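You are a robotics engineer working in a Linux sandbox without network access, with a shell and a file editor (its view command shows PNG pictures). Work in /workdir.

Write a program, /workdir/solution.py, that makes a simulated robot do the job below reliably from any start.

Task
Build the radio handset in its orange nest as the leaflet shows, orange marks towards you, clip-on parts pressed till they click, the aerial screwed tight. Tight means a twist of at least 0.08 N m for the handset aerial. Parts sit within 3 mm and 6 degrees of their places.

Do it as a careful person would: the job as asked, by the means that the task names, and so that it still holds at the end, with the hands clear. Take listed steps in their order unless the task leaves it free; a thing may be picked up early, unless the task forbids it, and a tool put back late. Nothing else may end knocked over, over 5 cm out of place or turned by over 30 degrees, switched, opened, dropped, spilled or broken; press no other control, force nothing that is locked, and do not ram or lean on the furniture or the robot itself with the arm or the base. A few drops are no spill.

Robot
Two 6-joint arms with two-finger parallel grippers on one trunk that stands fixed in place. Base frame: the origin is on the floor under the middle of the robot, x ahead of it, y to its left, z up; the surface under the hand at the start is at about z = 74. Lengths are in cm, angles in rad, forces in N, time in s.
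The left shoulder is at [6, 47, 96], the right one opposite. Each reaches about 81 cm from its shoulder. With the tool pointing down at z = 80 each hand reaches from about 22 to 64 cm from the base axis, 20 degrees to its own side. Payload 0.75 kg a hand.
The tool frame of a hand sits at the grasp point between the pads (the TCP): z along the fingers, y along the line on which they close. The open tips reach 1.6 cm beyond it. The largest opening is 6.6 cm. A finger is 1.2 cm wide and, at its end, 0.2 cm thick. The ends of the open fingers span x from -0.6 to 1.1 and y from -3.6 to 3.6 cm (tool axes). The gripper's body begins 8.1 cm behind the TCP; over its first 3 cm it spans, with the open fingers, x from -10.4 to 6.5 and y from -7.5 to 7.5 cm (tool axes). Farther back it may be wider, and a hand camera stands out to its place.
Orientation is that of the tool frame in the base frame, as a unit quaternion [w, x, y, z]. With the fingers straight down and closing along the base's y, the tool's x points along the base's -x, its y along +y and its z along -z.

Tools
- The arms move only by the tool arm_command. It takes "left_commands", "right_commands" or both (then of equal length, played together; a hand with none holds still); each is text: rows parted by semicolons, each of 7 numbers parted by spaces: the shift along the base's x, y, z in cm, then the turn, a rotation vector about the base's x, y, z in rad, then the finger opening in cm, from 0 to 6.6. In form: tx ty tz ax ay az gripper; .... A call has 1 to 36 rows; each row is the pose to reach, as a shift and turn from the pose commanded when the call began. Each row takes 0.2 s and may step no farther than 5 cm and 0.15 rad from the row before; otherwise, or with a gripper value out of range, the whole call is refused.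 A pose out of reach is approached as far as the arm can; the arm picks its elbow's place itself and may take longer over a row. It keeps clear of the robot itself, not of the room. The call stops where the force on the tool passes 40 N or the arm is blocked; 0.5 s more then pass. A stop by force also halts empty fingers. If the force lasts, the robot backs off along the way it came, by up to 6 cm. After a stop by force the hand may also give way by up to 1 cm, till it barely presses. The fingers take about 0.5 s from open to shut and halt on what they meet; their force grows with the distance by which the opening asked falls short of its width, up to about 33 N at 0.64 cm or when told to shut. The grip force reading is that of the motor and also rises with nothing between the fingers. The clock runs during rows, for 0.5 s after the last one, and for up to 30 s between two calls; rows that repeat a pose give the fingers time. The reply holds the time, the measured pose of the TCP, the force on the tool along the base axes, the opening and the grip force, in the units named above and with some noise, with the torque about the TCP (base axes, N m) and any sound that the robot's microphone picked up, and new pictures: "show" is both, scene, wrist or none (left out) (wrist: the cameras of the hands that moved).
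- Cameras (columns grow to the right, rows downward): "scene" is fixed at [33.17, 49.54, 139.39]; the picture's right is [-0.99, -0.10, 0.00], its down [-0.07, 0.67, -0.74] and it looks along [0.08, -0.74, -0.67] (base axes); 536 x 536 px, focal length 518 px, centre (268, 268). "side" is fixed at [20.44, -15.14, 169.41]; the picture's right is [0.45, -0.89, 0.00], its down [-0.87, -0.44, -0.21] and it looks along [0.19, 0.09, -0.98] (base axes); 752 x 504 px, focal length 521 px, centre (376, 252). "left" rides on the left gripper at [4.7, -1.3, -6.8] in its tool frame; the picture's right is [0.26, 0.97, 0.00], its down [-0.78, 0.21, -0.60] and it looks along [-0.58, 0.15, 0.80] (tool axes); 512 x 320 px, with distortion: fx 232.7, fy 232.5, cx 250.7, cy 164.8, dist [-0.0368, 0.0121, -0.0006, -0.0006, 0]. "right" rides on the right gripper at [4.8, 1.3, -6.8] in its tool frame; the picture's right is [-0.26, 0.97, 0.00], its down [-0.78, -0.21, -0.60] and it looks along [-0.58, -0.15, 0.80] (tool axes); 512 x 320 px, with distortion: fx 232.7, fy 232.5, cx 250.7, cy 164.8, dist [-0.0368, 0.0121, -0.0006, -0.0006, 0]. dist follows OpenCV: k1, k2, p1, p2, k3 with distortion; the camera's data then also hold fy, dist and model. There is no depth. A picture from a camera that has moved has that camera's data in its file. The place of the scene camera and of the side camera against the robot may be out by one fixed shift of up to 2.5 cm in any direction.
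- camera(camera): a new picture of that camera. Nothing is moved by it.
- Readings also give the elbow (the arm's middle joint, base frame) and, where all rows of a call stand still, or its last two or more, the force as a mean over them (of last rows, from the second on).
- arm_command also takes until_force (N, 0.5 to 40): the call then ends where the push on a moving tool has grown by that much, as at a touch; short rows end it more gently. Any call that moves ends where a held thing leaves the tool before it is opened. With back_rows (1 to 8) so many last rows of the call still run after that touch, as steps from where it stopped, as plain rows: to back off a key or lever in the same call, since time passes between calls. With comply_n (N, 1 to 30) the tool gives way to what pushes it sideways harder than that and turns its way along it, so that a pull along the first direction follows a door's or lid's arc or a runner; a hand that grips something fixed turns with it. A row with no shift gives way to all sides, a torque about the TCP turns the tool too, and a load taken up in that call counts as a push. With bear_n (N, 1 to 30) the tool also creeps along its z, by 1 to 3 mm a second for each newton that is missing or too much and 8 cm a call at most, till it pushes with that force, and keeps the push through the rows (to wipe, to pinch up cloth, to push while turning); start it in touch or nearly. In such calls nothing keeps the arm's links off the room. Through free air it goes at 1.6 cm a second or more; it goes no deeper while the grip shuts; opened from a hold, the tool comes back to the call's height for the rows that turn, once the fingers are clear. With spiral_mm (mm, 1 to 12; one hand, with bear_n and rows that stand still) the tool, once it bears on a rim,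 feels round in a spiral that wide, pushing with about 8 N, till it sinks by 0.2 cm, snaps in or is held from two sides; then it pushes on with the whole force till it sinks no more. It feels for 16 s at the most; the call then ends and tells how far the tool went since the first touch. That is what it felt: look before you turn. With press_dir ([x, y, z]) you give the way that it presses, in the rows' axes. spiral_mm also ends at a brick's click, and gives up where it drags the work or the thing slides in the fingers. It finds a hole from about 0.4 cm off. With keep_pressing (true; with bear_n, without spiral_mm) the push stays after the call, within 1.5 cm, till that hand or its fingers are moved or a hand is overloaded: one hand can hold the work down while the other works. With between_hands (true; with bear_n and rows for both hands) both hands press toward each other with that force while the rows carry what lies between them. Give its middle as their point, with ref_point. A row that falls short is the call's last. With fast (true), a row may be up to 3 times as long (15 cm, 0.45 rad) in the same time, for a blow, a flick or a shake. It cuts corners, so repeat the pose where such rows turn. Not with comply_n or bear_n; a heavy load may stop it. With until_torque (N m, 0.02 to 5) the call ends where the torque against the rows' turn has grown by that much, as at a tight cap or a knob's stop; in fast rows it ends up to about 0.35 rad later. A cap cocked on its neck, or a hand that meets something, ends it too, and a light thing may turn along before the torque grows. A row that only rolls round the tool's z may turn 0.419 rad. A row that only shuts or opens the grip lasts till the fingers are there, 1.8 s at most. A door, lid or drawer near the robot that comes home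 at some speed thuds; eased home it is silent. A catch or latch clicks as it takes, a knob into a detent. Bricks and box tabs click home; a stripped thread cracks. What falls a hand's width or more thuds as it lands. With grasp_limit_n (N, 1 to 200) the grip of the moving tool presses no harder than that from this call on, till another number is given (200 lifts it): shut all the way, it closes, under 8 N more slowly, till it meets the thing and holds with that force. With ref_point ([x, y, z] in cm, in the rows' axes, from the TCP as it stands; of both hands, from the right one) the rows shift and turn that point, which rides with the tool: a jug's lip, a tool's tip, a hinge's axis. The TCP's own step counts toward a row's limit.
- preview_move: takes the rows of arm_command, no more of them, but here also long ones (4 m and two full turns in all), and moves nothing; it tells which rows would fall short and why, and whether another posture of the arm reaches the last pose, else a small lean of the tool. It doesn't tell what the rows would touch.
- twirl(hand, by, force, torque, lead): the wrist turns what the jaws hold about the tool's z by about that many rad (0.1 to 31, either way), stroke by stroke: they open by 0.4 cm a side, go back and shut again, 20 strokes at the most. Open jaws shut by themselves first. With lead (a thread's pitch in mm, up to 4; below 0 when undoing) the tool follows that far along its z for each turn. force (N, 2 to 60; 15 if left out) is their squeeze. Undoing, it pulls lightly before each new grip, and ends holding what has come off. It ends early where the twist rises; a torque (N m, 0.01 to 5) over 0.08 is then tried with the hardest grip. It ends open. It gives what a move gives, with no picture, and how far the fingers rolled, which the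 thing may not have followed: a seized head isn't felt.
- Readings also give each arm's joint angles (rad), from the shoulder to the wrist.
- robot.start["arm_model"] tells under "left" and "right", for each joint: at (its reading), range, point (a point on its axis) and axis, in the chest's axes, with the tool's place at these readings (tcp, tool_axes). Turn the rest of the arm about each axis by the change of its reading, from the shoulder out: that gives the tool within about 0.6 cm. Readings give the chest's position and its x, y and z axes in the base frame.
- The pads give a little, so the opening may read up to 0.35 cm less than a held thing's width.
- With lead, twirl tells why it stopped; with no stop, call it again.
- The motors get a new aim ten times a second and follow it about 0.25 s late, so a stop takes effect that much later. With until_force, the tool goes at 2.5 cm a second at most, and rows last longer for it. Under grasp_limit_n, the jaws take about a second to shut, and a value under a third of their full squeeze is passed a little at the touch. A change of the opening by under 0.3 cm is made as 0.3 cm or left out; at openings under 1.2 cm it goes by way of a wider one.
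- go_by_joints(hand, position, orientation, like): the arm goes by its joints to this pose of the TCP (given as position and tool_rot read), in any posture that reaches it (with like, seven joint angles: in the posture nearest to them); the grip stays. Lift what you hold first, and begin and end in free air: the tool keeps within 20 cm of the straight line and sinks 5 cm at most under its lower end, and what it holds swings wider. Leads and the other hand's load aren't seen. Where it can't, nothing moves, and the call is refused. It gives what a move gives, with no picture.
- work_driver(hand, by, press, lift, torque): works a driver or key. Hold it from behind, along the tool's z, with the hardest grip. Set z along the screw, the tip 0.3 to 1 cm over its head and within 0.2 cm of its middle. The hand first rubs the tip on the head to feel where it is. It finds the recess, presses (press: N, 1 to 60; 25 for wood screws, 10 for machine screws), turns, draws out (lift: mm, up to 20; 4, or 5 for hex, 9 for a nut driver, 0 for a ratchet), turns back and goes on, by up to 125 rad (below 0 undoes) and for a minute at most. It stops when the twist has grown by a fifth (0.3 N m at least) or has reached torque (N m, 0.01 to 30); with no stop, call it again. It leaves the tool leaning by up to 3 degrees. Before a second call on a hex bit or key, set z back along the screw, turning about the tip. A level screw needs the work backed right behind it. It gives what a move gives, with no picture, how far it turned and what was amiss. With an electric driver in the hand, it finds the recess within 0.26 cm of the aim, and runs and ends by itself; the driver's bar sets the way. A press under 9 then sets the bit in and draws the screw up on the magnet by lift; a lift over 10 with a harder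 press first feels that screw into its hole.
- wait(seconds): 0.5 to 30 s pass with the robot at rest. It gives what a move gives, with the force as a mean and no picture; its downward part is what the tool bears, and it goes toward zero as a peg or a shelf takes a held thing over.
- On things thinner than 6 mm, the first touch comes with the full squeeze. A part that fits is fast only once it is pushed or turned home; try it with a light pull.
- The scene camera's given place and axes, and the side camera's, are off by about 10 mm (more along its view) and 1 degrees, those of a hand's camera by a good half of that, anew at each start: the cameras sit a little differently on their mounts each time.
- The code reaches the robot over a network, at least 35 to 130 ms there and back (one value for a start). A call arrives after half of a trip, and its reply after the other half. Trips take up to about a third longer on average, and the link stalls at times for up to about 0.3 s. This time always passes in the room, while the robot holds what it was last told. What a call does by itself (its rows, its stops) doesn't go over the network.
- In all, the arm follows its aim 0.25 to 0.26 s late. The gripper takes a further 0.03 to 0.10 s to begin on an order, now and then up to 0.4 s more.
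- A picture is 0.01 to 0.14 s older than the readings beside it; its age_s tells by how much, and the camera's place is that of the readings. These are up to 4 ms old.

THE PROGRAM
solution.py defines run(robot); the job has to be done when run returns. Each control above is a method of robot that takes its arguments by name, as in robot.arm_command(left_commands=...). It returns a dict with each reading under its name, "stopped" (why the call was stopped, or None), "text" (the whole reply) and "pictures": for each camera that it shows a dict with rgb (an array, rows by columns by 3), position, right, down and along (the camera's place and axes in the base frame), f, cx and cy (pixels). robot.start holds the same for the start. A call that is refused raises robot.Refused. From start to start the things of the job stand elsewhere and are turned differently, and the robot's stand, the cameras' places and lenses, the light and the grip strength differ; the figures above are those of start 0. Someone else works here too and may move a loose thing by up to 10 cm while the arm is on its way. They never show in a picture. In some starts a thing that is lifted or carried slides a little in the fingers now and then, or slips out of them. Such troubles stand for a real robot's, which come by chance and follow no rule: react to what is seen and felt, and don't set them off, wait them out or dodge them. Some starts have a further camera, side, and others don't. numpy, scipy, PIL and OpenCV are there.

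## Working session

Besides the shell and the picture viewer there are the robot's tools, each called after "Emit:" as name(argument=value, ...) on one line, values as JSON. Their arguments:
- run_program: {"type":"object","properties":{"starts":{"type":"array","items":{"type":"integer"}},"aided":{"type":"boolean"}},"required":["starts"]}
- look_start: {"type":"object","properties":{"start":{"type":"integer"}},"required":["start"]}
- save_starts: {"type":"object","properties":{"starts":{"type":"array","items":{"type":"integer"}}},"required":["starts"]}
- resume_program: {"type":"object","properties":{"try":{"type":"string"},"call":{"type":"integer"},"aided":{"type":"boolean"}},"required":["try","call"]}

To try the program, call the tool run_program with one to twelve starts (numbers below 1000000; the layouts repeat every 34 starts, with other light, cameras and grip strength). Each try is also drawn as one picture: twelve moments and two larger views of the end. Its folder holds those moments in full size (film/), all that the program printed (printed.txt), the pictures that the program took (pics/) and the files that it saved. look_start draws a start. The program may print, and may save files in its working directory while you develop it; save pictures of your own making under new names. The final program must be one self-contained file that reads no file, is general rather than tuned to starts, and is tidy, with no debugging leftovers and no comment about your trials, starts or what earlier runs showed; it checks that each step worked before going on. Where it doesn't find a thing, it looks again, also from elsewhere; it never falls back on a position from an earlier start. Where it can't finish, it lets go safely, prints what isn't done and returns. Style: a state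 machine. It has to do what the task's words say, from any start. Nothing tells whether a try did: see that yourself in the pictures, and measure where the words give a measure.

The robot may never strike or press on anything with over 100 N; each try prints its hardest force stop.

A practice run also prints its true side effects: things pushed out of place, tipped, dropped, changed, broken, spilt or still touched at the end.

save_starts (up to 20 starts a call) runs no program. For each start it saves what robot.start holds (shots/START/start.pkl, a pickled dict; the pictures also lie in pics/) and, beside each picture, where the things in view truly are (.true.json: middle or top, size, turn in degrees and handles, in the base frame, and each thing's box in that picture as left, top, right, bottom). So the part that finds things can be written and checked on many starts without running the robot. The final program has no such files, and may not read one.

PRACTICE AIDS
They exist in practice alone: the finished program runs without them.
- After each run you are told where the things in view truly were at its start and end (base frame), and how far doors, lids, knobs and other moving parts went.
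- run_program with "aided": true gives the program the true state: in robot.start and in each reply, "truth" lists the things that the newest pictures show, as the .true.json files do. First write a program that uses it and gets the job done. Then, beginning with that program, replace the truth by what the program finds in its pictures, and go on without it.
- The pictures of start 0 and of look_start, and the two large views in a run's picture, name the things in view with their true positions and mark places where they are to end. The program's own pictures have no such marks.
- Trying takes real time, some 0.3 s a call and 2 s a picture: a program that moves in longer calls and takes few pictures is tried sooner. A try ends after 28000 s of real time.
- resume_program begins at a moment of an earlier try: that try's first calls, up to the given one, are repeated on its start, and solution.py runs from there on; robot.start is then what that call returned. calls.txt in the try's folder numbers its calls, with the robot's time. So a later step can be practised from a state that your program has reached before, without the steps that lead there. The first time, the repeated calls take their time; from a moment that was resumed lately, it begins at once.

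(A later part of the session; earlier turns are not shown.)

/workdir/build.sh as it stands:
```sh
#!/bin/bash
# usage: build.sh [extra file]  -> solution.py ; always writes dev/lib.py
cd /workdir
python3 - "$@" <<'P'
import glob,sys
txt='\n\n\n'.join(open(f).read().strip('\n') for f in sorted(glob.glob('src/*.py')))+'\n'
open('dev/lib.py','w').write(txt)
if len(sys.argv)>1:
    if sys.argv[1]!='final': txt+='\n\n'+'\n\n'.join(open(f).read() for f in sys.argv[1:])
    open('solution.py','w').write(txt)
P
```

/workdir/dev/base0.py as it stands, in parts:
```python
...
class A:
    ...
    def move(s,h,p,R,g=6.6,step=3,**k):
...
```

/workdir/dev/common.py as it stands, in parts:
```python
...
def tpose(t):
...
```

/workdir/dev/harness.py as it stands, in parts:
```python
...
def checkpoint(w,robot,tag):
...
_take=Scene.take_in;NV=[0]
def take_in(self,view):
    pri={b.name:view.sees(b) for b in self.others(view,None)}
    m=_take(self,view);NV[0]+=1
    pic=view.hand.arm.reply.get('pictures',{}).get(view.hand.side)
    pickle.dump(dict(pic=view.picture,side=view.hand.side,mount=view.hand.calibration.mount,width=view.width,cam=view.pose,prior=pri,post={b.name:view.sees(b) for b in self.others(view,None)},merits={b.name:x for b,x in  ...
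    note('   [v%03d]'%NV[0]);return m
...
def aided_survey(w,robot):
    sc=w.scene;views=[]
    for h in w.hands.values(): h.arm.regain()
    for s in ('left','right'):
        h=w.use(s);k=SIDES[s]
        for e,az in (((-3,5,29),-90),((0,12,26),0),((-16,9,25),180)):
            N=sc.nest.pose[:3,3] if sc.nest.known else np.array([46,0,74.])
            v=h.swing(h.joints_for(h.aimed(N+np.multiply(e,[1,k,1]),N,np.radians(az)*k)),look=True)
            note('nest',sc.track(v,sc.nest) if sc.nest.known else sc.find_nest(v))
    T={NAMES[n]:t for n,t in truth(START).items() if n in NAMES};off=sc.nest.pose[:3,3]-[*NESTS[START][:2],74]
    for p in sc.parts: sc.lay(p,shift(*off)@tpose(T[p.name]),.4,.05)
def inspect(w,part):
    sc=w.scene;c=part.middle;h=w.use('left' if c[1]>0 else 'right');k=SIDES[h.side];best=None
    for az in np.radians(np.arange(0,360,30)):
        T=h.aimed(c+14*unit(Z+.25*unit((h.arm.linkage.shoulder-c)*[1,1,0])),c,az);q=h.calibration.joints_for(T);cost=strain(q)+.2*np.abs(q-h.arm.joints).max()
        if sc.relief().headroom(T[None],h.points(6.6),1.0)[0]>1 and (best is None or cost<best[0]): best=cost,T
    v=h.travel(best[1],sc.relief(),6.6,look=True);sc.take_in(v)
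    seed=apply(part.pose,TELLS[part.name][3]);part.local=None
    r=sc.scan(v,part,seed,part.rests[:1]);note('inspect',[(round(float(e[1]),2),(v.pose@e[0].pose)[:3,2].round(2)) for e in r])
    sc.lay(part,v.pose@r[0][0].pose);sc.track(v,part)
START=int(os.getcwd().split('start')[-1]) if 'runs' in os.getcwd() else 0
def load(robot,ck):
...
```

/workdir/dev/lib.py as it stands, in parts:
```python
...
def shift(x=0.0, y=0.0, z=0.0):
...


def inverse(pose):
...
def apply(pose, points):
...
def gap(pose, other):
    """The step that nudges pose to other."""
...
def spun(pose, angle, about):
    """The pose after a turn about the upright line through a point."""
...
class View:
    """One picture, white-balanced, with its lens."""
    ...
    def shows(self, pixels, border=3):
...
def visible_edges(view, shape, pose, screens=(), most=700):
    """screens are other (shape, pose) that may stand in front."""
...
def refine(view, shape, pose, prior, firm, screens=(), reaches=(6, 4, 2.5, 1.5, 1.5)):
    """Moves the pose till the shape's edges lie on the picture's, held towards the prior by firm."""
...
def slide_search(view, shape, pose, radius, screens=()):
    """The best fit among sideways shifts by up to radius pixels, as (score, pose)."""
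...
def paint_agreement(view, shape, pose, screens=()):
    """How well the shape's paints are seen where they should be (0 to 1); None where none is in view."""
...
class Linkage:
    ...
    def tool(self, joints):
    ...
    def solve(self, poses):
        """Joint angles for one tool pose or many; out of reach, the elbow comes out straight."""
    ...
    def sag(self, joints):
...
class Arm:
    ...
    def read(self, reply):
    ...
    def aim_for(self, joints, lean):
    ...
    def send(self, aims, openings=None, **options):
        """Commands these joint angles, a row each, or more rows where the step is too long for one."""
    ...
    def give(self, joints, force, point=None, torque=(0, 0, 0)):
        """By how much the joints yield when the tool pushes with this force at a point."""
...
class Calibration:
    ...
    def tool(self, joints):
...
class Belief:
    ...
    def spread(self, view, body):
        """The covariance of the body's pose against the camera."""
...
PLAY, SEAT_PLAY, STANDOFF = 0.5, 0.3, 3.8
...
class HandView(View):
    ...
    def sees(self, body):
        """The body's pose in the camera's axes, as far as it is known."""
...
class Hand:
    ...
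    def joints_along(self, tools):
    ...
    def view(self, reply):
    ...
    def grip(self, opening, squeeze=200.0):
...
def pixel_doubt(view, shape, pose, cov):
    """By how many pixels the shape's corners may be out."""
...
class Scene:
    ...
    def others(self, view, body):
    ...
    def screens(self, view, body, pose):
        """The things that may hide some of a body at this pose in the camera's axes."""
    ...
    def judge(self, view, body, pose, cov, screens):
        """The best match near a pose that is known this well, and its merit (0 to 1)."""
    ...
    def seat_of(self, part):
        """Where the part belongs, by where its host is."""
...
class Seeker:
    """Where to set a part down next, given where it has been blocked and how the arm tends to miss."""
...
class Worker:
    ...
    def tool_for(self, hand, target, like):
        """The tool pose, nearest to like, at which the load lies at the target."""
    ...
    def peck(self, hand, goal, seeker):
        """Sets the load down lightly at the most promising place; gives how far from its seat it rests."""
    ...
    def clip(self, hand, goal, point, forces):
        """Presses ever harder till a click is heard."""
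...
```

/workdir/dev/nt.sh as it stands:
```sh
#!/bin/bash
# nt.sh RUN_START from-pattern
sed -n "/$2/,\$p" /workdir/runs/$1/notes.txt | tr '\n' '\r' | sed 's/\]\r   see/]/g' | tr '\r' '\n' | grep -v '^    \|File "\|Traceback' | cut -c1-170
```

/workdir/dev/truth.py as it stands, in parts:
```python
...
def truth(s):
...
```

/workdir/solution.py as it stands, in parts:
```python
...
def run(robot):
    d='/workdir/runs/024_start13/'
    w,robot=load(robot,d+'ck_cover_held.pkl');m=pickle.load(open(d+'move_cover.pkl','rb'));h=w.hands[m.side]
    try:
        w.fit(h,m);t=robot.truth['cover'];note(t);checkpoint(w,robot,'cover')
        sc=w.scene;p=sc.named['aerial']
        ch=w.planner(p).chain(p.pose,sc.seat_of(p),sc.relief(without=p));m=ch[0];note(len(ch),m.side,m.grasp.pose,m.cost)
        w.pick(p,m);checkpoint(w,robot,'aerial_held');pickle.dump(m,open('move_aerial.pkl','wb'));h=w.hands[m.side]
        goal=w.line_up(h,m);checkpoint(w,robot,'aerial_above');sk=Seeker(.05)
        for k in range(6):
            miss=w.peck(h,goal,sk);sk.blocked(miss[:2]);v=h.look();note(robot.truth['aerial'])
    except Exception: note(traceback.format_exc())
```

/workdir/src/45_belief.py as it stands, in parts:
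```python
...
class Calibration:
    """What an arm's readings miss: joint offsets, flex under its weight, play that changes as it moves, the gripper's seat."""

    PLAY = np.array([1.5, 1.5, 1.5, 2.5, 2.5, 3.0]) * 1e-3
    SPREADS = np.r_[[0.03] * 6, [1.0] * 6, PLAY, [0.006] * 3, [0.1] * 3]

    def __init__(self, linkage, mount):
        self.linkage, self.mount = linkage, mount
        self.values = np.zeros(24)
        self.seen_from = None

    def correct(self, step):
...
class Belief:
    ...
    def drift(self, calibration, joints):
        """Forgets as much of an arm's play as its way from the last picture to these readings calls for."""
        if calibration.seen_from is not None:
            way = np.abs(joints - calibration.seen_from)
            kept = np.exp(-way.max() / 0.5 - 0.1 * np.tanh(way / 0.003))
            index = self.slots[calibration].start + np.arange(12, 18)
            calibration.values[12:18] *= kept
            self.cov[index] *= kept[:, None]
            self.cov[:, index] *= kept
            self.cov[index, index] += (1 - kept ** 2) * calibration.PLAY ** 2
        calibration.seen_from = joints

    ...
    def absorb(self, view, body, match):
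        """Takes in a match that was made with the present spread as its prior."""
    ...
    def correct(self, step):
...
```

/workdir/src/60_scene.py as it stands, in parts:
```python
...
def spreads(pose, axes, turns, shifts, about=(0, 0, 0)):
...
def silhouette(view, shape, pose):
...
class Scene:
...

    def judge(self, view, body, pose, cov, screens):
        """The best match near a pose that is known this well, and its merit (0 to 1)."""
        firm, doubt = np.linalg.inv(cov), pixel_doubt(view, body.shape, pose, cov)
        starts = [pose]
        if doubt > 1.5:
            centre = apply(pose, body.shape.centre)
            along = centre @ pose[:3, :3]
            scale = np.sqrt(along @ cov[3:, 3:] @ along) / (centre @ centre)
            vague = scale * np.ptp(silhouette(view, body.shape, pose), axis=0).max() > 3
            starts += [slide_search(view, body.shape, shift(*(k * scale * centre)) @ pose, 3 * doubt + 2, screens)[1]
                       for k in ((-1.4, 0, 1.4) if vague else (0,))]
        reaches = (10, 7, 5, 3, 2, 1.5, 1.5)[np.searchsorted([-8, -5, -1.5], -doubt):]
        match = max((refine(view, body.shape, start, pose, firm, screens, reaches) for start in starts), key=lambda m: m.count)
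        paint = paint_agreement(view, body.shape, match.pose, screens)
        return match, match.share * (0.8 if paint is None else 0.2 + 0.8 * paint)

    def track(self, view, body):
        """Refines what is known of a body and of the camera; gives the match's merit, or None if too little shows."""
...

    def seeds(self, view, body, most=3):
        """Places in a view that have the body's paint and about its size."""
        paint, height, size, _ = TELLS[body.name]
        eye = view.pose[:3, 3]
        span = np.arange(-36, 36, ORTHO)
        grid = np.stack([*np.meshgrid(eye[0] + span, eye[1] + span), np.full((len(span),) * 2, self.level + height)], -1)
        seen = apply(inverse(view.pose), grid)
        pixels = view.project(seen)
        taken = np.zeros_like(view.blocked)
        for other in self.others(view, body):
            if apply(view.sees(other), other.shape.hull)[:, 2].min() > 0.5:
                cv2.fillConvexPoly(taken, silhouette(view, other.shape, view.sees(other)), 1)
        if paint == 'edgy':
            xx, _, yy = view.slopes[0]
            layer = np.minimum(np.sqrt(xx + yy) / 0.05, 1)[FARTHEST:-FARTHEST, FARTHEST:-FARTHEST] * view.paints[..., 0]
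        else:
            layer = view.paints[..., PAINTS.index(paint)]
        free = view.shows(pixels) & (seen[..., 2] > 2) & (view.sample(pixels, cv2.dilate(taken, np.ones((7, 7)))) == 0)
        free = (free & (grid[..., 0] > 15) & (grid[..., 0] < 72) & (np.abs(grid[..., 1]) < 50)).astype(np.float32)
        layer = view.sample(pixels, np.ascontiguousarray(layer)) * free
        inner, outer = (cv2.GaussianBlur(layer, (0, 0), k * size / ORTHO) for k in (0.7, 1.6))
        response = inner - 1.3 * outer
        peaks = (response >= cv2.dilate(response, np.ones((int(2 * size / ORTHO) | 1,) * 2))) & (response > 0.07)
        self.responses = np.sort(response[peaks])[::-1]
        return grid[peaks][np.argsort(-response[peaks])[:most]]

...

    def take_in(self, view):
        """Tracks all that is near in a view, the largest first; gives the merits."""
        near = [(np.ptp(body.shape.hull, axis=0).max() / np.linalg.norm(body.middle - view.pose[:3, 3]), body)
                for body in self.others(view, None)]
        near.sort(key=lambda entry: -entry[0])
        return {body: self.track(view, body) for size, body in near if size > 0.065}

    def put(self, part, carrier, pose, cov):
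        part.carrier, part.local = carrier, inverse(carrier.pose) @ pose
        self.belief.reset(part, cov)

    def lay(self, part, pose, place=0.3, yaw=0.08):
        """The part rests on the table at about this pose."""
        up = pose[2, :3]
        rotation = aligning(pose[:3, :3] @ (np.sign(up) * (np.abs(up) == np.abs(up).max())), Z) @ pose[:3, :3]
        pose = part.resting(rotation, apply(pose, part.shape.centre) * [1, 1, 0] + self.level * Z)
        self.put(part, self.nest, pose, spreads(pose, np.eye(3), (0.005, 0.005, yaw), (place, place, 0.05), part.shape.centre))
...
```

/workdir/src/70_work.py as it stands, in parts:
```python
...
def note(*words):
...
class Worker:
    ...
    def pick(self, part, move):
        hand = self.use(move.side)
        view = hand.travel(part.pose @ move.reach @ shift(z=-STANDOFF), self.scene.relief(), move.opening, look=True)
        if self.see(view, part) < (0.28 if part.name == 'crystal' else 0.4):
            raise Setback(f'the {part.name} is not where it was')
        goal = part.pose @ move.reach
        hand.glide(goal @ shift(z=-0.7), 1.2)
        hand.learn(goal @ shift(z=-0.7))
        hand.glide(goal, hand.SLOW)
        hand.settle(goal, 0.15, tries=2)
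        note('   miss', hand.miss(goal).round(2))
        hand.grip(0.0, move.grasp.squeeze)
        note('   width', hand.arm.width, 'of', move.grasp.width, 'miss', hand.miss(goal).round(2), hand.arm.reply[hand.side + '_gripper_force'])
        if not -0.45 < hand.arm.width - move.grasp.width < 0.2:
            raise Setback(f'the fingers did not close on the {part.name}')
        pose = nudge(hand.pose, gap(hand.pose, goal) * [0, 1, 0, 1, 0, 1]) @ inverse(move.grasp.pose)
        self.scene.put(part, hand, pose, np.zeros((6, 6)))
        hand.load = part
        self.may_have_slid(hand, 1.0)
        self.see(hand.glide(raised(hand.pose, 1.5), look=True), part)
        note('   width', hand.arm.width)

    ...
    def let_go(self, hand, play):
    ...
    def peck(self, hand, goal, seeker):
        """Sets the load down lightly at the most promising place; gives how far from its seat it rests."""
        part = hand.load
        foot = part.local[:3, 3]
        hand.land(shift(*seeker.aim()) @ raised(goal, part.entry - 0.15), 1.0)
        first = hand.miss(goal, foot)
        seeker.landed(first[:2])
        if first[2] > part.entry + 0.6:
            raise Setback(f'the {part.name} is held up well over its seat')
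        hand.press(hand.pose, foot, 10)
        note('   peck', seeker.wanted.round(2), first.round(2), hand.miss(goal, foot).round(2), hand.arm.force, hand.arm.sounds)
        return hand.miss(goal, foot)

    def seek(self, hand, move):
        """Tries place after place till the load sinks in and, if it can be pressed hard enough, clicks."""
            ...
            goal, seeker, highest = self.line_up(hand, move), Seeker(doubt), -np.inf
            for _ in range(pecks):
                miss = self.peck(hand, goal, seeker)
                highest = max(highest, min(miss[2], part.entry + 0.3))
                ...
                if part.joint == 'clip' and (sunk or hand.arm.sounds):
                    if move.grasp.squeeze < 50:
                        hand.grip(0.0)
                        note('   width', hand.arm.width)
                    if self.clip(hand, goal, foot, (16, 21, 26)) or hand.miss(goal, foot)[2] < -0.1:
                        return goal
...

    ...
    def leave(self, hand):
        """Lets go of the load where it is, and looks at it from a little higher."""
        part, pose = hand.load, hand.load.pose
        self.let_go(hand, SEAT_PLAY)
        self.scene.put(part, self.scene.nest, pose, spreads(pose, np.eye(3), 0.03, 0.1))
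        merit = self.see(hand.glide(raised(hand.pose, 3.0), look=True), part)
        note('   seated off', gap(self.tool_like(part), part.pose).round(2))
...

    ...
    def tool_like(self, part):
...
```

View /workdir/tmp/a.png

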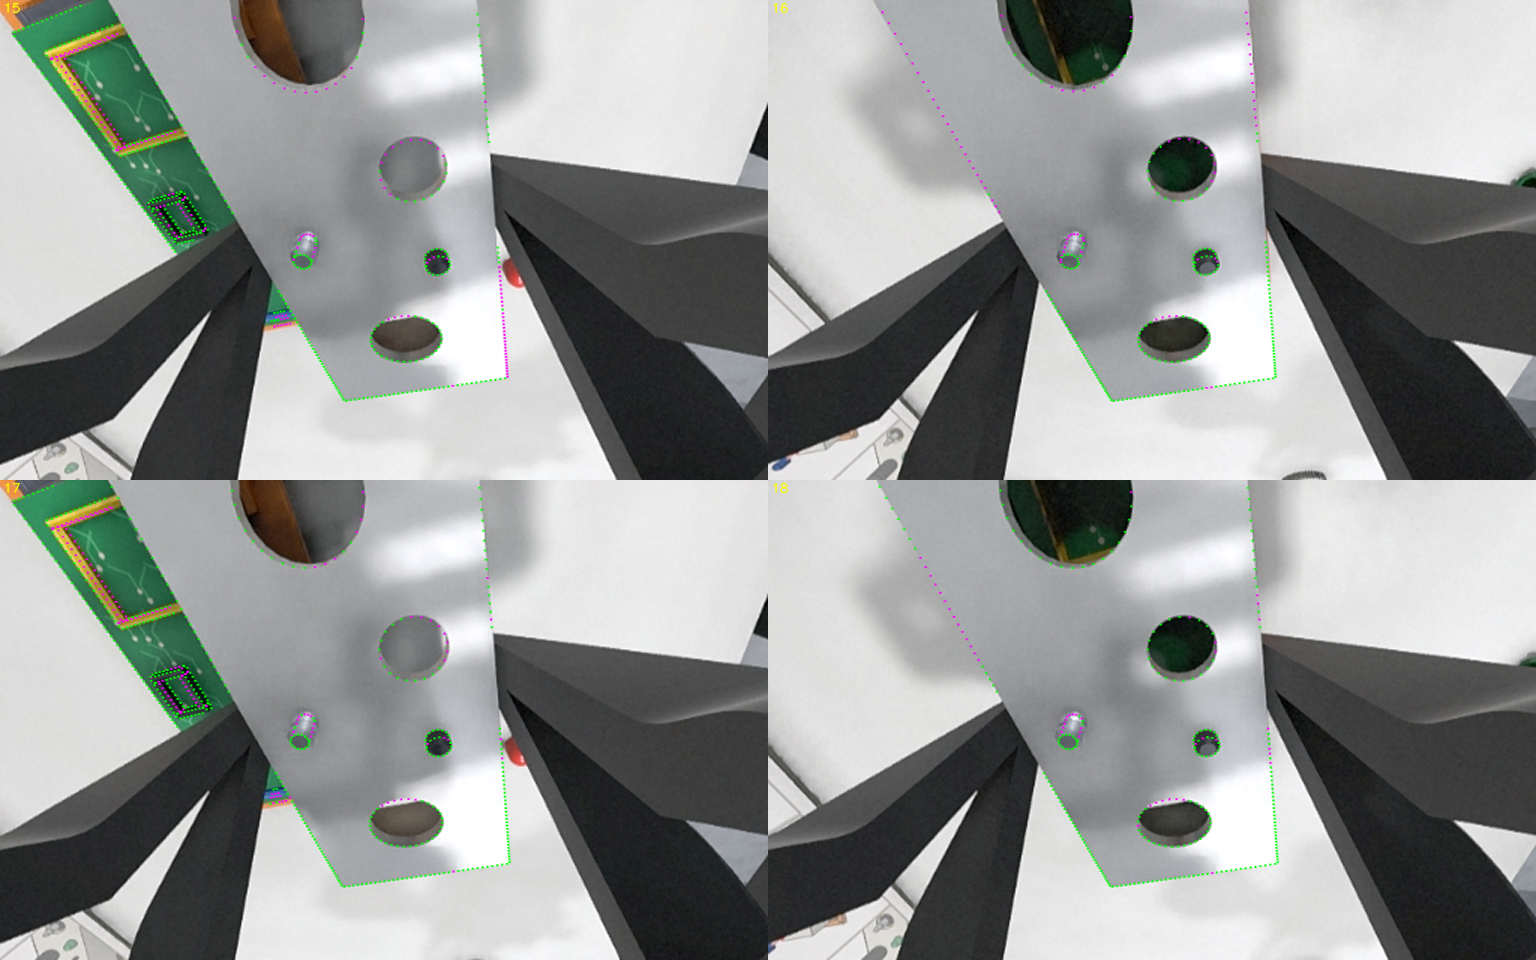

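```bash
cd /workdir/dev; python3 show.py 025_start13 3 4 5 6
```

```text
(no output)
```

View /workdir/tmp/a.png

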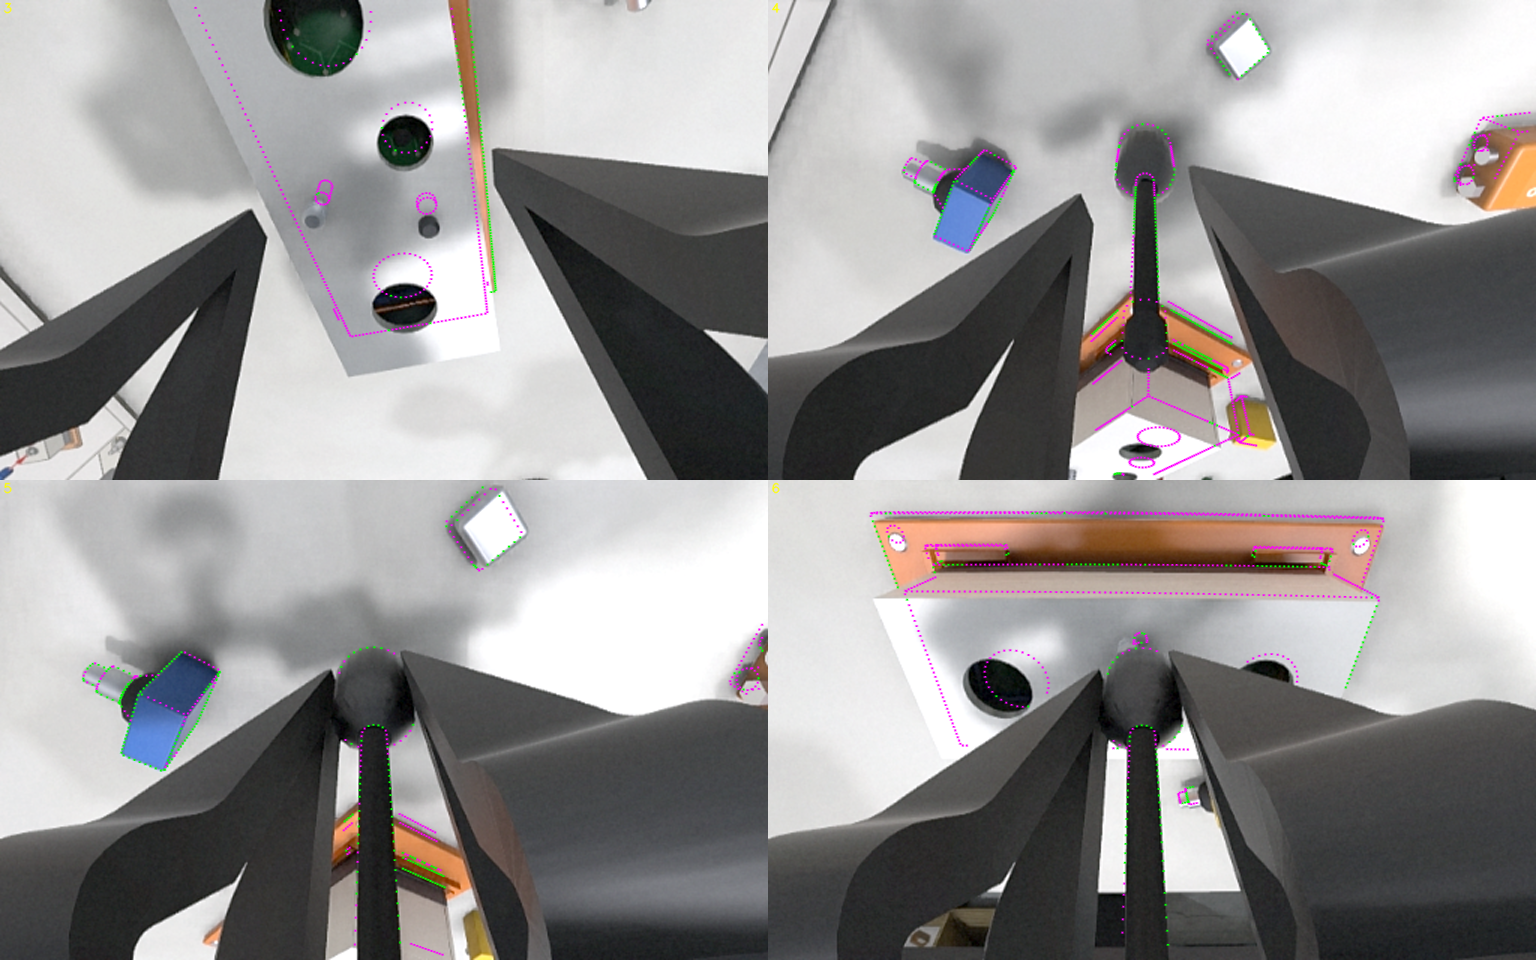

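```bash
cd /workdir/dev; cat > replay.py <<'E'
from show import *
import copy
class FakeRobot:
    def __init__(s,start): s.start=pickle.load(open(f'/workdir/shots/{start}/start.pkl','rb'))
def ck(run,tag):
    w,n,tr=pickle.load(open(f'/workdir/runs/{run}/ck_{tag}.pkl','rb'));r=FakeRobot(int(run.split('start')[1]))
    for h in w.hands.values(): h.robot=h.arm.robot=r
    return w
def view_of(w,run,k):
    d=pickle.load(open(f'/workdir/runs/{run}/v{k:03d}.pkl','rb'));h=w.hands[d['side']];st=h.robot.start
    if 'joints' in d: q=d['joints']
    else:
        q0=np.delete(st[h.side+'_joint angles'],2);M=inverse(h.arm.linkage.tool(q0))@View(st['pictures'][h.side]).told
        q=h.arm.linkage.solve(View(d['pic']).told@inverse(M))
    h.arm.joints=q;h.arm.width=d['width'];return h.view({'pictures':{h.side:d['pic']}})
if __name__=='__main__':
  for run,tag,k in (('025_start13','cover',4),('023_start13','board',15)):
    w=ck(run,tag);sc=w.scene;v=view_of(w,run,k)
    if tag=='cover': c=sc.named['cover'];c.local=c.seat.copy()
    print(v.joints,v.hand.calibration.values.reshape(4,6))
    for b in sc.others(v,None):
        P=v.sees(b);scr=sc.screens(v,b,P);n=len(visible_edges(v,b.shape,P,scr).index)
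        if n<16 or apply(P,b.shape.centre)[2]<3: continue
        C=w.belief.spread(v,b);out=[]
        for f in (1,3):
            m,me=sc.judge(v,b,P,C*f*f,scr);g=gap(P,m.pose);out+=[round(float(me),2),round(float(m.share),2),g.round(2),round(float(np.sqrt(g@np.linalg.solve(C,g))),1)]
        print(b.name,n,'doubt %.1f'%pixel_doubt(v,b.shape,P,C),*out)
E
OPENBLAS_NUM_THREADS=1 python3 replay.py
```

```text
[ 0.517  0.734  1.346 -0.056  1.084 -1.956] [[-0.016 -0.015 -0.002  0.056 -0.018 -0.026]
 [ 0.     0.135  0.661 -0.486 -0.34   0.   ]
 [-0.     0.     0.    -0.     0.    -0.   ]
 [-0.002  0.004 -0.001 -0.181  0.049 -0.038]]
nest 166 doubt 1.5 0.45 0.76 [ 0.01 -0.   -0.   -0.18  0.25 -0.09] 2.8 0.52 0.87 [ 0.01 -0.01 -0.   -0.47 -0.2  -0.52] 7.6
case 19 doubt 1.5 0.0 0.0 [-0.    0.   -0.   -0.08  0.01  0.07] 0.8 0.0 0.0 [ 0.    0.   -0.   -0.04  0.03  0.01] 0.3
battery 90 doubt 2.9 0.76 0.77 [ 0.01  0.   -0.   -0.08  0.47  0.2 ] 3.9 0.76 0.78 [ 0.01  0.01 -0.01 -0.1   0.49  0.19] 4.0
crystal 48 doubt 9.6 0.46 0.58 [-0.   -0.01  0.    0.45  0.04  0.18] 1.2 0.56 0.7 [ 0.01 -0.   -0.01  0.17 -0.85 -0.22] 8.4
blue stick 185 doubt 3.3 0.75 0.75 [ 0.02  0.   -0.    0.18  0.2  -0.57] 4.7 0.78 0.78 [ 0.02 -0.   -0.01  0.23  0.24 -0.56] 5.5
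yellow stick 78 doubt 1.4 0.25 0.25 [-0.    0.   -0.    0.08  0.02 -0.06] 0.8 0.82 0.86 [ 0.    0.01 -0.    0.29 -0.16  0.36] 4.5
cover 154 doubt 2.6 0.92 0.92 [ 0.01 -0.01 -0.01 -0.33  0.22 -0.08] 2.6 0.92 0.92 [ 0.01 -0.01 -0.01 -0.36  0.21 -0.1 ] 2.8
aerial 150 doubt 3.8 0.49 0.49 [-0.    0.   -0.   -0.12 -0.36 -0.07] 2.5 0.71 0.71 [ 0.   -0.01 -0.07 -0.41 -0.32 -0.11] 4.8
[ 0.383  0.628  1.558  0.077  0.93  -1.141] [[-0.021 -0.024  0.014  0.062 -0.021 -0.042]
 [ 0.     0.278 -0.223 -0.053 -0.509  0.   ]
 [ 0.     0.     0.     0.     0.     0.   ]
 [-0.001 -0.001 -0.002 -0.07  -0.     0.018]]
crystal 50 doubt 2.8 0.55 0.69 [-0.   -0.02 -0.   -0.05 -0.02  0.12] 1.2 0.55 0.69 [-0.   -0.03  0.   -0.05  0.    0.12] 1.5
blue stick 135 doubt 2.0 0.61 0.9 [ 0.03  0.   -0.    0.17  0.3   0.  ] 2.4 0.65 0.95 [ 0.03 -0.   -0.01  0.29  0.47  0.09] 4.0
cover 72 doubt 4.3 0.55 0.69 [ 0.01  0.01 -0.   -0.27  0.49 -0.31] 5.5 0.56 0.7 [ 0.01  0.01 -0.   -0.28  0.49 -0.32] 5.6
aerial 134 doubt 2.6 0.73 0.77 [ 0.   -0.    0.01 -0.06  0.   -0.02] 0.9 0.79 0.79 [ 0.01  0.    0.01 -0.14  0.12 -0.17] 2.8
```

```bash
cd /workdir; python3 - <<'E'
p='/workdir/src/60_scene.py';s=open(p).read()
a=s.index('    def judge(');b=s.index('    def seeds(')
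s=s[:a]+'''    def fit_near(self, view, body, pose, cov, screens):
        """The best match near a pose that is known this well."""
        firm, doubt = np.linalg.inv(cov), pixel_doubt(view, body.shape, pose, cov)
        starts = [pose]
        if doubt > 1.5:
            centre = apply(pose, body.shape.centre)
            along = centre @ pose[:3, :3]
            scale = np.sqrt(along @ cov[3:, 3:] @ along) / (centre @ centre)
            vague = scale * np.ptp(silhouette(view, body.shape, pose), axis=0).max() > 3
            starts += [slide_search(view, body.shape, shift(*(k * scale * centre)) @ pose, 3 * doubt + 2, screens)[1]
                       for k in ((-1.4, 0, 1.4) if vague else (0,))]
        reaches = (10, 7, 5, 3, 2, 1.5, 1.5)[np.searchsorted([-8, -5, -1.5], -doubt):]
        return max((refine(view, body.shape, start, pose, firm, screens, reaches) for start in starts), key=lambda m: m.count)

    def judge(self, view, body, pose, cov, screens):
        """That match, and its merit (0 to 1) by edges and paint."""
        match = self.fit_near(view, body, pose, cov, screens)
        paint = paint_agreement(view, body.shape, match.pose, screens)
        return match, match.share * (0.8 if paint is None else 0.2 + 0.8 * paint)

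    def match(self, view, body):
        """The best match where a body is thought to be; None if too little of it shows."""
        pose = view.sees(body)
        if apply(pose, body.shape.centre)[2] < 3:
            return None
        screens = self.screens(view, body, pose)
        if len(visible_edges(view, body.shape, pose, screens).index) < 16:
            return None
        return self.fit_near(view, body, pose, self.belief.spread(view, body), screens)

'''+s[b:]
a=s.index('    def take_in(');b=s.index('    def put(')
s=s[:a]+'''    def take_in(self, view):
        """Learns from all that is near in a view, the clearest first; gives the share of each thing's edges that showed."""
        matches = {body: self.match(view, body) for body in self.others(view, None)
                   if np.ptp(body.shape.hull, axis=0).max() > 0.065 * np.linalg.norm(body.middle - view.pose[:3, 3])}
        order = sorted(filter(matches.get, matches), key=lambda body: -matches[body].count * matches[body].share ** 2)
        for body in order:
            if body is not order[0] and body.carrier is not view.hand or order[0].carrier is view.hand and body is not order[0]:
                matches[body] = self.match(view, body) or matches[body]
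            match = matches[body]
            if match.share > (0.58 if body.name != 'crystal' else 0.7) or body.carrier is view.hand and match.share > 0.4:
                self.belief.absorb(view, body, match)
            elif match.share > 0.4 and body is not self.nest and not body.fitted:
                body.correct(gap(view.sees(body), match.pose))
        return {body: matches[body].share for body in order}

'''+s[b:]
s=s.replace("            if body is not order[0] and body.carrier is not view.hand or order[0].carrier is view.hand and body is not order[0]:\n","            if body is not order[0] and body.carrier is not view.hand:\n")
open(p,'w').write(s)
p='/workdir/src/45_belief.py';s=open(p).read()
s=s.replace("PLAY = np.array([1.5, 1.5, 1.5, 2.5, 2.5, 3.0]) * 1e-3","PLAY = np.array([3.0, 3.0, 3.0, 5.0, 5.0, 5.0]) * 1e-3")
s=s.replace("np.exp(-way.max() / 0.5 - 0.1 * np.tanh(way / 0.003))","np.exp(-(way.max() / 0.6) ** 1.5 - 0.04 * np.tanh(way / 0.003))")
open(p,'w').write(s)
p='/workdir/src/70_work.py';s=open(p).read()
s=s.replace("< (0.28 if part.name == 'crystal' else 0.4):","< 0.4:")
s=s.replace('''                    if move.grasp.squeeze < 50:
                        hand.grip(0.0)
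                        note('   width', hand.arm.width)
''','')
s=s.replace('''                    if move.grasp.squeeze < 50:
                        hand.grip(0.0, move.grasp.squeeze)
''','')
s=s.replace('''            for _ in range(pecks):
                miss = self.peck''','''            if move.grasp.squeeze < 50:
                hand.grip(0.0)
            for _ in range(pecks):
                miss = self.peck''')
s=s.replace("(16, 21, 26)) or","(16, 22, 28)) or")
s=s.replace("hand.arm.force, hand.arm.sounds)\n        return hand.miss","hand.arm.force, hand.arm.sounds, hand.arm.width)\n        return hand.miss")
s=s.replace('''        part, pose = hand.load, hand.load.pose
        self.let_go(hand, SEAT_PLAY)
        self.scene.put(part, self.scene.nest, pose, spreads(pose, np.eye(3), 0.03, 0.1))
''','''        part, pose = hand.load, self.tool_like(hand.load)
        spread = (0.005, 0.04) if hand.arm.sounds else (0.03, 0.15)
        self.let_go(hand, SEAT_PLAY)
        self.scene.put(part, self.scene.nest, pose, spreads(pose, np.eye(3), *spread))
''')
open(p,'w').write(s)
p='/workdir/dev/harness.py';s=open(p).read()
s=s.replace("dict(pic=view.picture,","dict(joints=view.joints,pic=view.picture,")
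s=s.replace("sc.track(v,sc.nest) if","sc.take_in(v).get(sc.nest) if").replace(";sc.track(v,part)",";sc.take_in(v)")
open(p,'w').write(s)
E
./build.sh; sed -i "s/for k in range(6):/for k in range(5):/; s/note(robot.truth\['aerial'\])/note(robot.truth['aerial']['centre'])/" solution.py
```

```text
(no output)
```

Emit:
resume_program(try="024_start13", call=72, aided=true)

```text
start 13: the program ran to its end; ended at 262 s after 39 calls; force stops 0; side effects: handset aerial is still touched; picture: runs/026_start13/film.png
truly, at the start (base frame, cm): handset case middle [27.0, 13.2, 74.8], turned -82.0 degrees; nine-volt battery middle [38.4, -31.9, 74.8], turned 44.0 degrees; circuit board middle [40.7, 15.8, 74.8], turned 177.0 degrees; radio crystal middle [49.8, -27.6, 74.4], turned 80.0 degrees; green power button middle [25.1, -1.0, 74.6], turned 159.0 degrees; blue stick unit middle [54.9, -18.0, 75.3], turned 4.0 degrees; yellow stick unit middle [32.8, -12.0, 75.3], turned 107.0 degrees; handset cover middle [34.1, -22.6, 76.0], turned -164.0 degrees; handset aerial middle [49.8, -22.9, 78.5], turned -53.0 degrees; red lamp lens middle [30.2, 0.4, 74.7], turned 38.0 degrees; blue thumb cap middle [23.8, -21.2, 74.7], turned 166.0 degrees; yellow thumb cap middle [31.3, -30.4, 74.7], turned -65.0 degrees; new white gear middle [35.2, 30.5, 75.1], turned -90.0 degrees; handset leaflet middle [72.6, -3.8, 87.3], turned -100.0 degrees; green gear middle [42.2, 40.9, 76.2], turned -90.0 degrees; orange gear middle [42.2, 44.2, 75.9], turned -90.0 degrees
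truly, at the end (base frame, cm): handset case middle [42.0, -8.0, 75.6], turned -90.0 degrees; nine-volt battery middle [38.4, -31.9, 74.8], turned 44.0 degrees; circuit board middle [41.9, -8.0, 76.8], turned -90.0 degrees; radio crystal middle [49.8, -27.6, 74.4], turned 80.0 degrees; green power button middle [25.1, -1.0, 74.6], turned 159.0 degrees; blue stick unit middle [54.9, -18.0, 75.3], turned 4.0 degrees; yellow stick unit middle [32.8, -12.0, 75.3], turned 107.0 degrees; handset cover middle [41.8, -8.0, 78.0], turned -90.0 degrees; handset aerial middle [42.9, -8.0, 84.1], turned 0.0 degrees; red lamp lens middle [30.2, 0.4, 74.7], turned 38.0 degrees; blue thumb cap middle [23.8, -21.2, 74.7], turned 166.0 degrees; yellow thumb cap middle [31.3, -30.4, 74.7], turned -65.0 degrees; red thumb nut middle [42.2, 47.0, 80.3], turned -90.0 degrees; clear bridge middle [42.2, 47.0, 79.1], turned -90.0 degrees; blue gear middle [42.2, 47.0, 76.8], turned -90.0 degrees; green gear middle [42.2, 40.9, 76.2], turned -90.0 degrees
```

```bash
cd /workdir; dev/nt.sh 026_start13 '.' | cut -c1-150
```

```text
   vantage [-6.   0.1  1.1]
   [v001] cover:0.74 board:0.68 | [-0.   -0.    0.    0.01 -0.01  0.  ]
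   [v002] cover:0.77 | [ 0.   -0.   -0.    0.04 -0.    0.04]
   peck [0. 0.] [ 0.   -0.04  0.34] [ 0.02 -0.04  0.16] [1.7 1.8 7.7] [] 5.69
   press 16 [ 0.04 -0.05  0.11] [-4.2 -5.5 15.7] []
   press 22 [ 0.05 -0.05  0.11] [-0.7 -0.8 22.6] []
   press 28 [ 0.06 -0.06  0.12] [ 0.9  1.7 29.6] []
   peck [-0.02  0.04] [-0.07  0.14  0.23] [-0.06  0.14  0.17] [2.3 3.3 8.2] [] 5.69
   press 16 [-0.1   0.14  0.  ] [-1.7 -2.6 12.6] []
   press 22 [-0.05  0.22 -0.09] [ 4.9  5.1 20.2] ['snap']
   [v003] cover:0.91 nest:0.94 | [-0.   -0.01  0.   -0.03 -0.02  0.01]
   seated off [-0.   -0.01  0.   -0.03 -0.02  0.01]
{'name': 'handset cover', 'centre': [41.7, -8.0, 77.8], 'size': [14.0, 5.8, 4.0], 'yaw': -90.0, 'tilt': 0, 'foot_top_z': [75.8, 79.8]}
CHECKPOINT cover call 89 t 222.3
1 right [[-1.    0.    0.    0.34]
 [ 0.    1.    0.    0.  ]
 [-0.    0.   -1.    2.05]
 [ 0.    0.    0.    1.  ]] 0.690251718760093
   [v004] cover:0.93 blue stick:0.22 aerial:0.70 nest:0.63 yellow stick:0.86 battery:0.16 case:0.08 crystal:0.60 | [ 0.   -0.   -0.   -0.15 -0.25  0.0
   miss [0.08 0.12 0.04]
   width 1.87 of 1.9 miss [0.04 0.13 0.03] 31.1
   [v005] blue stick:0.82 cover:0.97 aerial:0.63 nest:0.75 crystal:0.58 battery:0.26 case:0.04 | [ 0.   -0.03  0.    0.09  0.02  0.02]
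   width 1.87
CHECKPOINT aerial_held call 95 t 237.2
   vantage [0.  0.  0.2]
   [v006] cover:0.91 nest:0.69 aerial:0.71 | [ 0.   -0.01  0.   -0.01  0.02  0.06]
CHECKPOINT aerial_above call 96 t 242.7
   peck [0. 0.] [ 0.11 -0.04  0.84] [-0.05 -0.09  0.44] [-4.2 -5.1  4.9] ['snap'] 1.87
[43.0, -8.1, 83.9]
   peck [0.   0.02] [-0.17 -0.    0.54] [-0.06 -0.02  0.43] [-3.6 -5.1  6.7] ['snap'] 1.87
[43.0, -8.0, 83.9]
   peck [0.02 0.02] [-0.09 -0.07  0.57] [-0.08 -0.08  0.41] [-0.5 -1.3  6.4] ['snap'] 1.87
[43.0, -8.1, 83.9]
   peck [0.04 0.02] [0.04 0.09 0.73] [ 0.02 -0.05  0.35] [-1.7 -2.6  7.3] ['snap'] 1.87
[43.2, -8.1, 83.8]
   peck [0.02 0.04] [ 0.19 -0.    0.72] [ 0.04 -0.    0.63] [-4.  -4.2  9.1] ['snap'] 1.87
[42.9, -8.0, 84.1]
```

```bash
cd /workdir
cat > solution.py <<'E'
import sys; sys.path.insert(0,'/workdir/dev')
from harness import *
def run(robot):
    d='/workdir/runs/026_start13/'
    w,robot=load(robot,d+'ck_aerial_above.pkl');m=pickle.load(open(d+'move_aerial.pkl','rb'));h=w.hands[m.side];a=h.arm;a.sounds.clear()
    try:
        sc=w.scene;p=sc.named['aerial'];goal=w.tool_for(h,sc.seat_of(p),m.drop);foot=p.local[:3,3]
        w.peck(h,goal,Seeker(.05));axis=apply(h.pose,foot);T0=h.pose
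        note('joints',a.joints)
        def aims(T,a0,a1,push):
            qs=h.joints_along([spun(T,x,axis) for x in np.linspace(a0,a1,int(abs(a1-a0)/.14)+2)])
            return [a.aim_for(q,np.clip((q-b)/.002,-1,1)*.6)+a.give(q,-push*Z) for b,q in zip(qs,qs[1:])]
        def st(tag):
            r=a.reply;s=h.side;note(tag,'miss',(apply(h.pose,foot)-axis).round(2),'F',a.force,'T',r[s+'_ft_torque'],'w',a.width,r[s+'_gripper_force'],'lag',((a.aim+a.linkage.sag(a.joints)-a.joints)*1e3).round(0),a.sounds)
        at=0
        for k in range(14):
            a.send(aims(T0,at,-1.0,4),0.0,grasp_limit_n=12 if k else 200,show='wrist' if k%3==2 else 'none');st(f'turned {k}')
            if k%3==2: note(robot.truth['aerial']['centre'],robot.truth['aerial']['yaw'])
            q=a.aim_for(a.joints,0);back=aims(T0,-1.0,1.0,0)
            a.send([q,q,q]+back+[back[-1]],[0.0,2.7]+[2.7]*(len(back)+2));st('   back')
            h.grip(0.0,12);at=1.0
        checkpoint(w,robot,'screwed')
    except Exception: note(traceback.format_exc())
E
```

```text
(no output)
```

Emit:
resume_program(try="026_start13", call=96, aided=true)

```text
start 13: the program ran to its end; ended at 254 s after 6 calls; force stops 0; side effects: handset aerial is still touched; picture: runs/027_start13/film.png
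truly, at the start (base frame, cm): handset case middle [27.0, 13.2, 74.8], turned -82.0 degrees; nine-volt battery middle [38.4, -31.9, 74.8], turned 44.0 degrees; circuit board middle [40.7, 15.8, 74.8], turned 177.0 degrees; radio crystal middle [49.8, -27.6, 74.4], turned 80.0 degrees; green power button middle [25.1, -1.0, 74.6], turned 159.0 degrees; blue stick unit middle [54.9, -18.0, 75.3], turned 4.0 degrees; yellow stick unit middle [32.8, -12.0, 75.3], turned 107.0 degrees; handset cover middle [34.1, -22.6, 76.0], turned -164.0 degrees; handset aerial middle [49.8, -22.9, 78.5], turned -53.0 degrees; red lamp lens middle [30.2, 0.4, 74.7], turned 38.0 degrees; blue thumb cap middle [23.8, -21.2, 74.7], turned 166.0 degrees; yellow thumb cap middle [31.3, -30.4, 74.7], turned -65.0 degrees; new white gear middle [35.2, 30.5, 75.1], turned -90.0 degrees; handset leaflet middle [72.6, -3.8, 87.3], turned -100.0 degrees; green gear middle [42.2, 40.9, 76.2], turned -90.0 degrees; orange gear middle [42.2, 44.2, 75.9], turned -90.0 degrees
truly, at the end (base frame, cm): handset case middle [41.7, -8.0, 75.4], turned -90.0 degrees; nine-volt battery middle [38.4, -31.9, 74.8], turned 44.0 degrees; circuit board middle [41.7, -8.1, 76.6], turned -90.0 degrees; radio crystal middle [49.8, -27.6, 74.4], turned 80.0 degrees; green power button middle [25.1, -1.0, 74.6], turned 159.0 degrees; blue stick unit middle [54.9, -18.0, 75.3], turned 4.0 degrees; yellow stick unit middle [32.8, -12.0, 75.3], turned 107.0 degrees; handset cover middle [41.7, -8.1, 77.8], turned -90.0 degrees; handset aerial middle [43.2, -8.1, 83.8], turned -57.0 degrees; red lamp lens middle [30.2, 0.4, 74.7], turned 38.0 degrees; blue thumb cap middle [23.8, -21.2, 74.7], turned 166.0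 degrees; yellow thumb cap middle [31.3, -30.4, 74.7], turned -65.0 degrees; red thumb nut middle [42.2, 47.0, 80.3], turned -90.0 degrees; clear bridge middle [42.2, 47.0, 79.1], turned -90.0 degrees; blue gear middle [42.2, 47.0, 76.8], turned -90.0 degrees; green gear middle [42.2, 40.9, 76.2], turned -90.0 degrees
```

```bash
cd /workdir; dev/nt.sh 027_start13 '.' | cut -c1-150
```

```text
   peck [0. 0.] [ 0.07 -0.08  0.7 ] [-0.07 -0.08  0.43] [-1.  -0.5  5.1] [] 1.87
joints [ 0.838  0.799  1.16  -0.08   1.178 -2.538]
turned 0 miss [ 0.03  0.1  -0.07] F [-6.1 -9.1  3.3] T [0.16, -0.07, 0.15] w 1.87 31.7 lag [-0. 17. -0.  1.  7. 13.] []
   back miss [-0.04 -0.19 -0.41] F [-3.5 -4.3 -2.2] T [-0.01, -0.04, -0.09] w 2.66 0.1 lag [ -4.   3. -10.   4.   5.  -4.] []
Refused: row 1 steps farther than a row can; nothing moved
```

```bash
cd /workdir; cat > solution.py <<'E'
import sys; sys.path.insert(0,'/workdir/dev')
from harness import *
def run(robot):
    d='/workdir/runs/026_start13/'
    w,robot=load(robot,d+'ck_aerial_above.pkl');m=pickle.load(open(d+'move_aerial.pkl','rb'));h=w.hands[m.side];a=h.arm;a.sounds.clear()
    try:
        sc=w.scene;p=sc.named['aerial'];goal=w.tool_for(h,sc.seat_of(p),m.drop);foot=p.local[:3,3]
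        w.peck(h,goal,Seeker(.05));axis=apply(h.pose,foot);T0=h.pose
        def aims(T,a0,a1,push):
            qs=h.joints_along([spun(T,x,axis) for x in np.linspace(a0,a1,int(abs(a1-a0)/.14)+2)])
            return [a.aim_for(q,np.clip((q-b)/.002,-1,1)*.6)+a.give(q,-push*Z) for b,q in zip(qs,qs[1:])]
        def st(tag):
            r=a.reply;s=h.side;note(tag,'miss',(apply(h.pose,foot)-axis).round(2),'F',a.force,'T',r[s+'_ft_torque'],'w',a.width,r[s+'_gripper_force'],'lag',((a.aim+a.linkage.sag(a.joints)-a.joints)*1e3).round(0),a.sounds)
        at=0;lo=-2.0
        for k in range(14):
            a.send(aims(T0,at,lo,4),0.0,grasp_limit_n=12 if k else 200,show='wrist' if k%2==1 else 'none');st(f'turned {k}')
            if k%2==1: note(robot.truth['aerial']['centre'],robot.truth['aerial']['yaw'])
            q=a.aim_for(a.joints,0);back=aims(T0,lo,0,0)
            a.send([q,q,q]+back+[back[-1]],[0.0,2.7]+[2.7]*(len(back)+2));st('   back')
            h.grip(0.0,12)
        checkpoint(w,robot,'screwed')
    except Exception: note(traceback.format_exc())
E
```

```text
(no output)
```

Emit:
resume_program(try="026_start13", call=96, aided=true)

```text
start 13: the program ran to its end; ended at 346 s after 33 calls; force stops 0; side effects: handset aerial is still touched; picture: runs/028_start13/film.png
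truly, at the start (base frame, cm): handset case middle [27.0, 13.2, 74.8], turned -82.0 degrees; nine-volt battery middle [38.4, -31.9, 74.8], turned 44.0 degrees; circuit board middle [40.7, 15.8, 74.8], turned 177.0 degrees; radio crystal middle [49.8, -27.6, 74.4], turned 80.0 degrees; green power button middle [25.1, -1.0, 74.6], turned 159.0 degrees; blue stick unit middle [54.9, -18.0, 75.3], turned 4.0 degrees; yellow stick unit middle [32.8, -12.0, 75.3], turned 107.0 degrees; handset cover middle [34.1, -22.6, 76.0], turned -164.0 degrees; handset aerial middle [49.8, -22.9, 78.5], turned -53.0 degrees; red lamp lens middle [30.2, 0.4, 74.7], turned 38.0 degrees; blue thumb cap middle [23.8, -21.2, 74.7], turned 166.0 degrees; yellow thumb cap middle [31.3, -30.4, 74.7], turned -65.0 degrees; new white gear middle [35.2, 30.5, 75.1], turned -90.0 degrees; handset leaflet middle [72.6, -3.8, 87.3], turned -100.0 degrees; green gear middle [42.2, 40.9, 76.2], turned -90.0 degrees; orange gear middle [42.2, 44.2, 75.9], turned -90.0 degrees
truly, at the end (base frame, cm): handset case middle [41.6, -8.2, 76.5], turned -90.0 degrees; nine-volt battery middle [38.4, -31.9, 74.8], turned 44.0 degrees; circuit board middle [41.5, -8.4, 77.7], turned -90.0 degrees; green power button middle [25.1, -1.0, 74.6], turned 159.0 degrees; blue stick unit middle [54.9, -18.0, 75.3], turned 4.0 degrees; yellow stick unit middle [32.8, -12.0, 75.3], turned 107.0 degrees; handset cover middle [41.5, -8.5, 78.9], turned -90.0 degrees; handset aerial middle [42.7, -9.3, 84.6], turned -1.0 degrees; red lamp lens middle [30.2, 0.4, 74.7], turned 38.0 degrees; blue thumb cap middle [23.8, -21.2, 74.7], turned 166.0 degrees; yellow thumb cap middle [31.3, -30.4, 74.7], turned -65.0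 degrees; red thumb nut middle [42.2, 47.0, 80.3], turned -90.0 degrees; clear bridge middle [42.2, 47.0, 79.1], turned -90.0 degrees; blue gear middle [42.2, 47.0, 76.8], turned -90.0 degrees; green gear middle [42.2, 40.9, 76.2], turned -90.0 degrees; orange gear middle [42.2, 44.2, 75.9], turned -90.0 degrees
```

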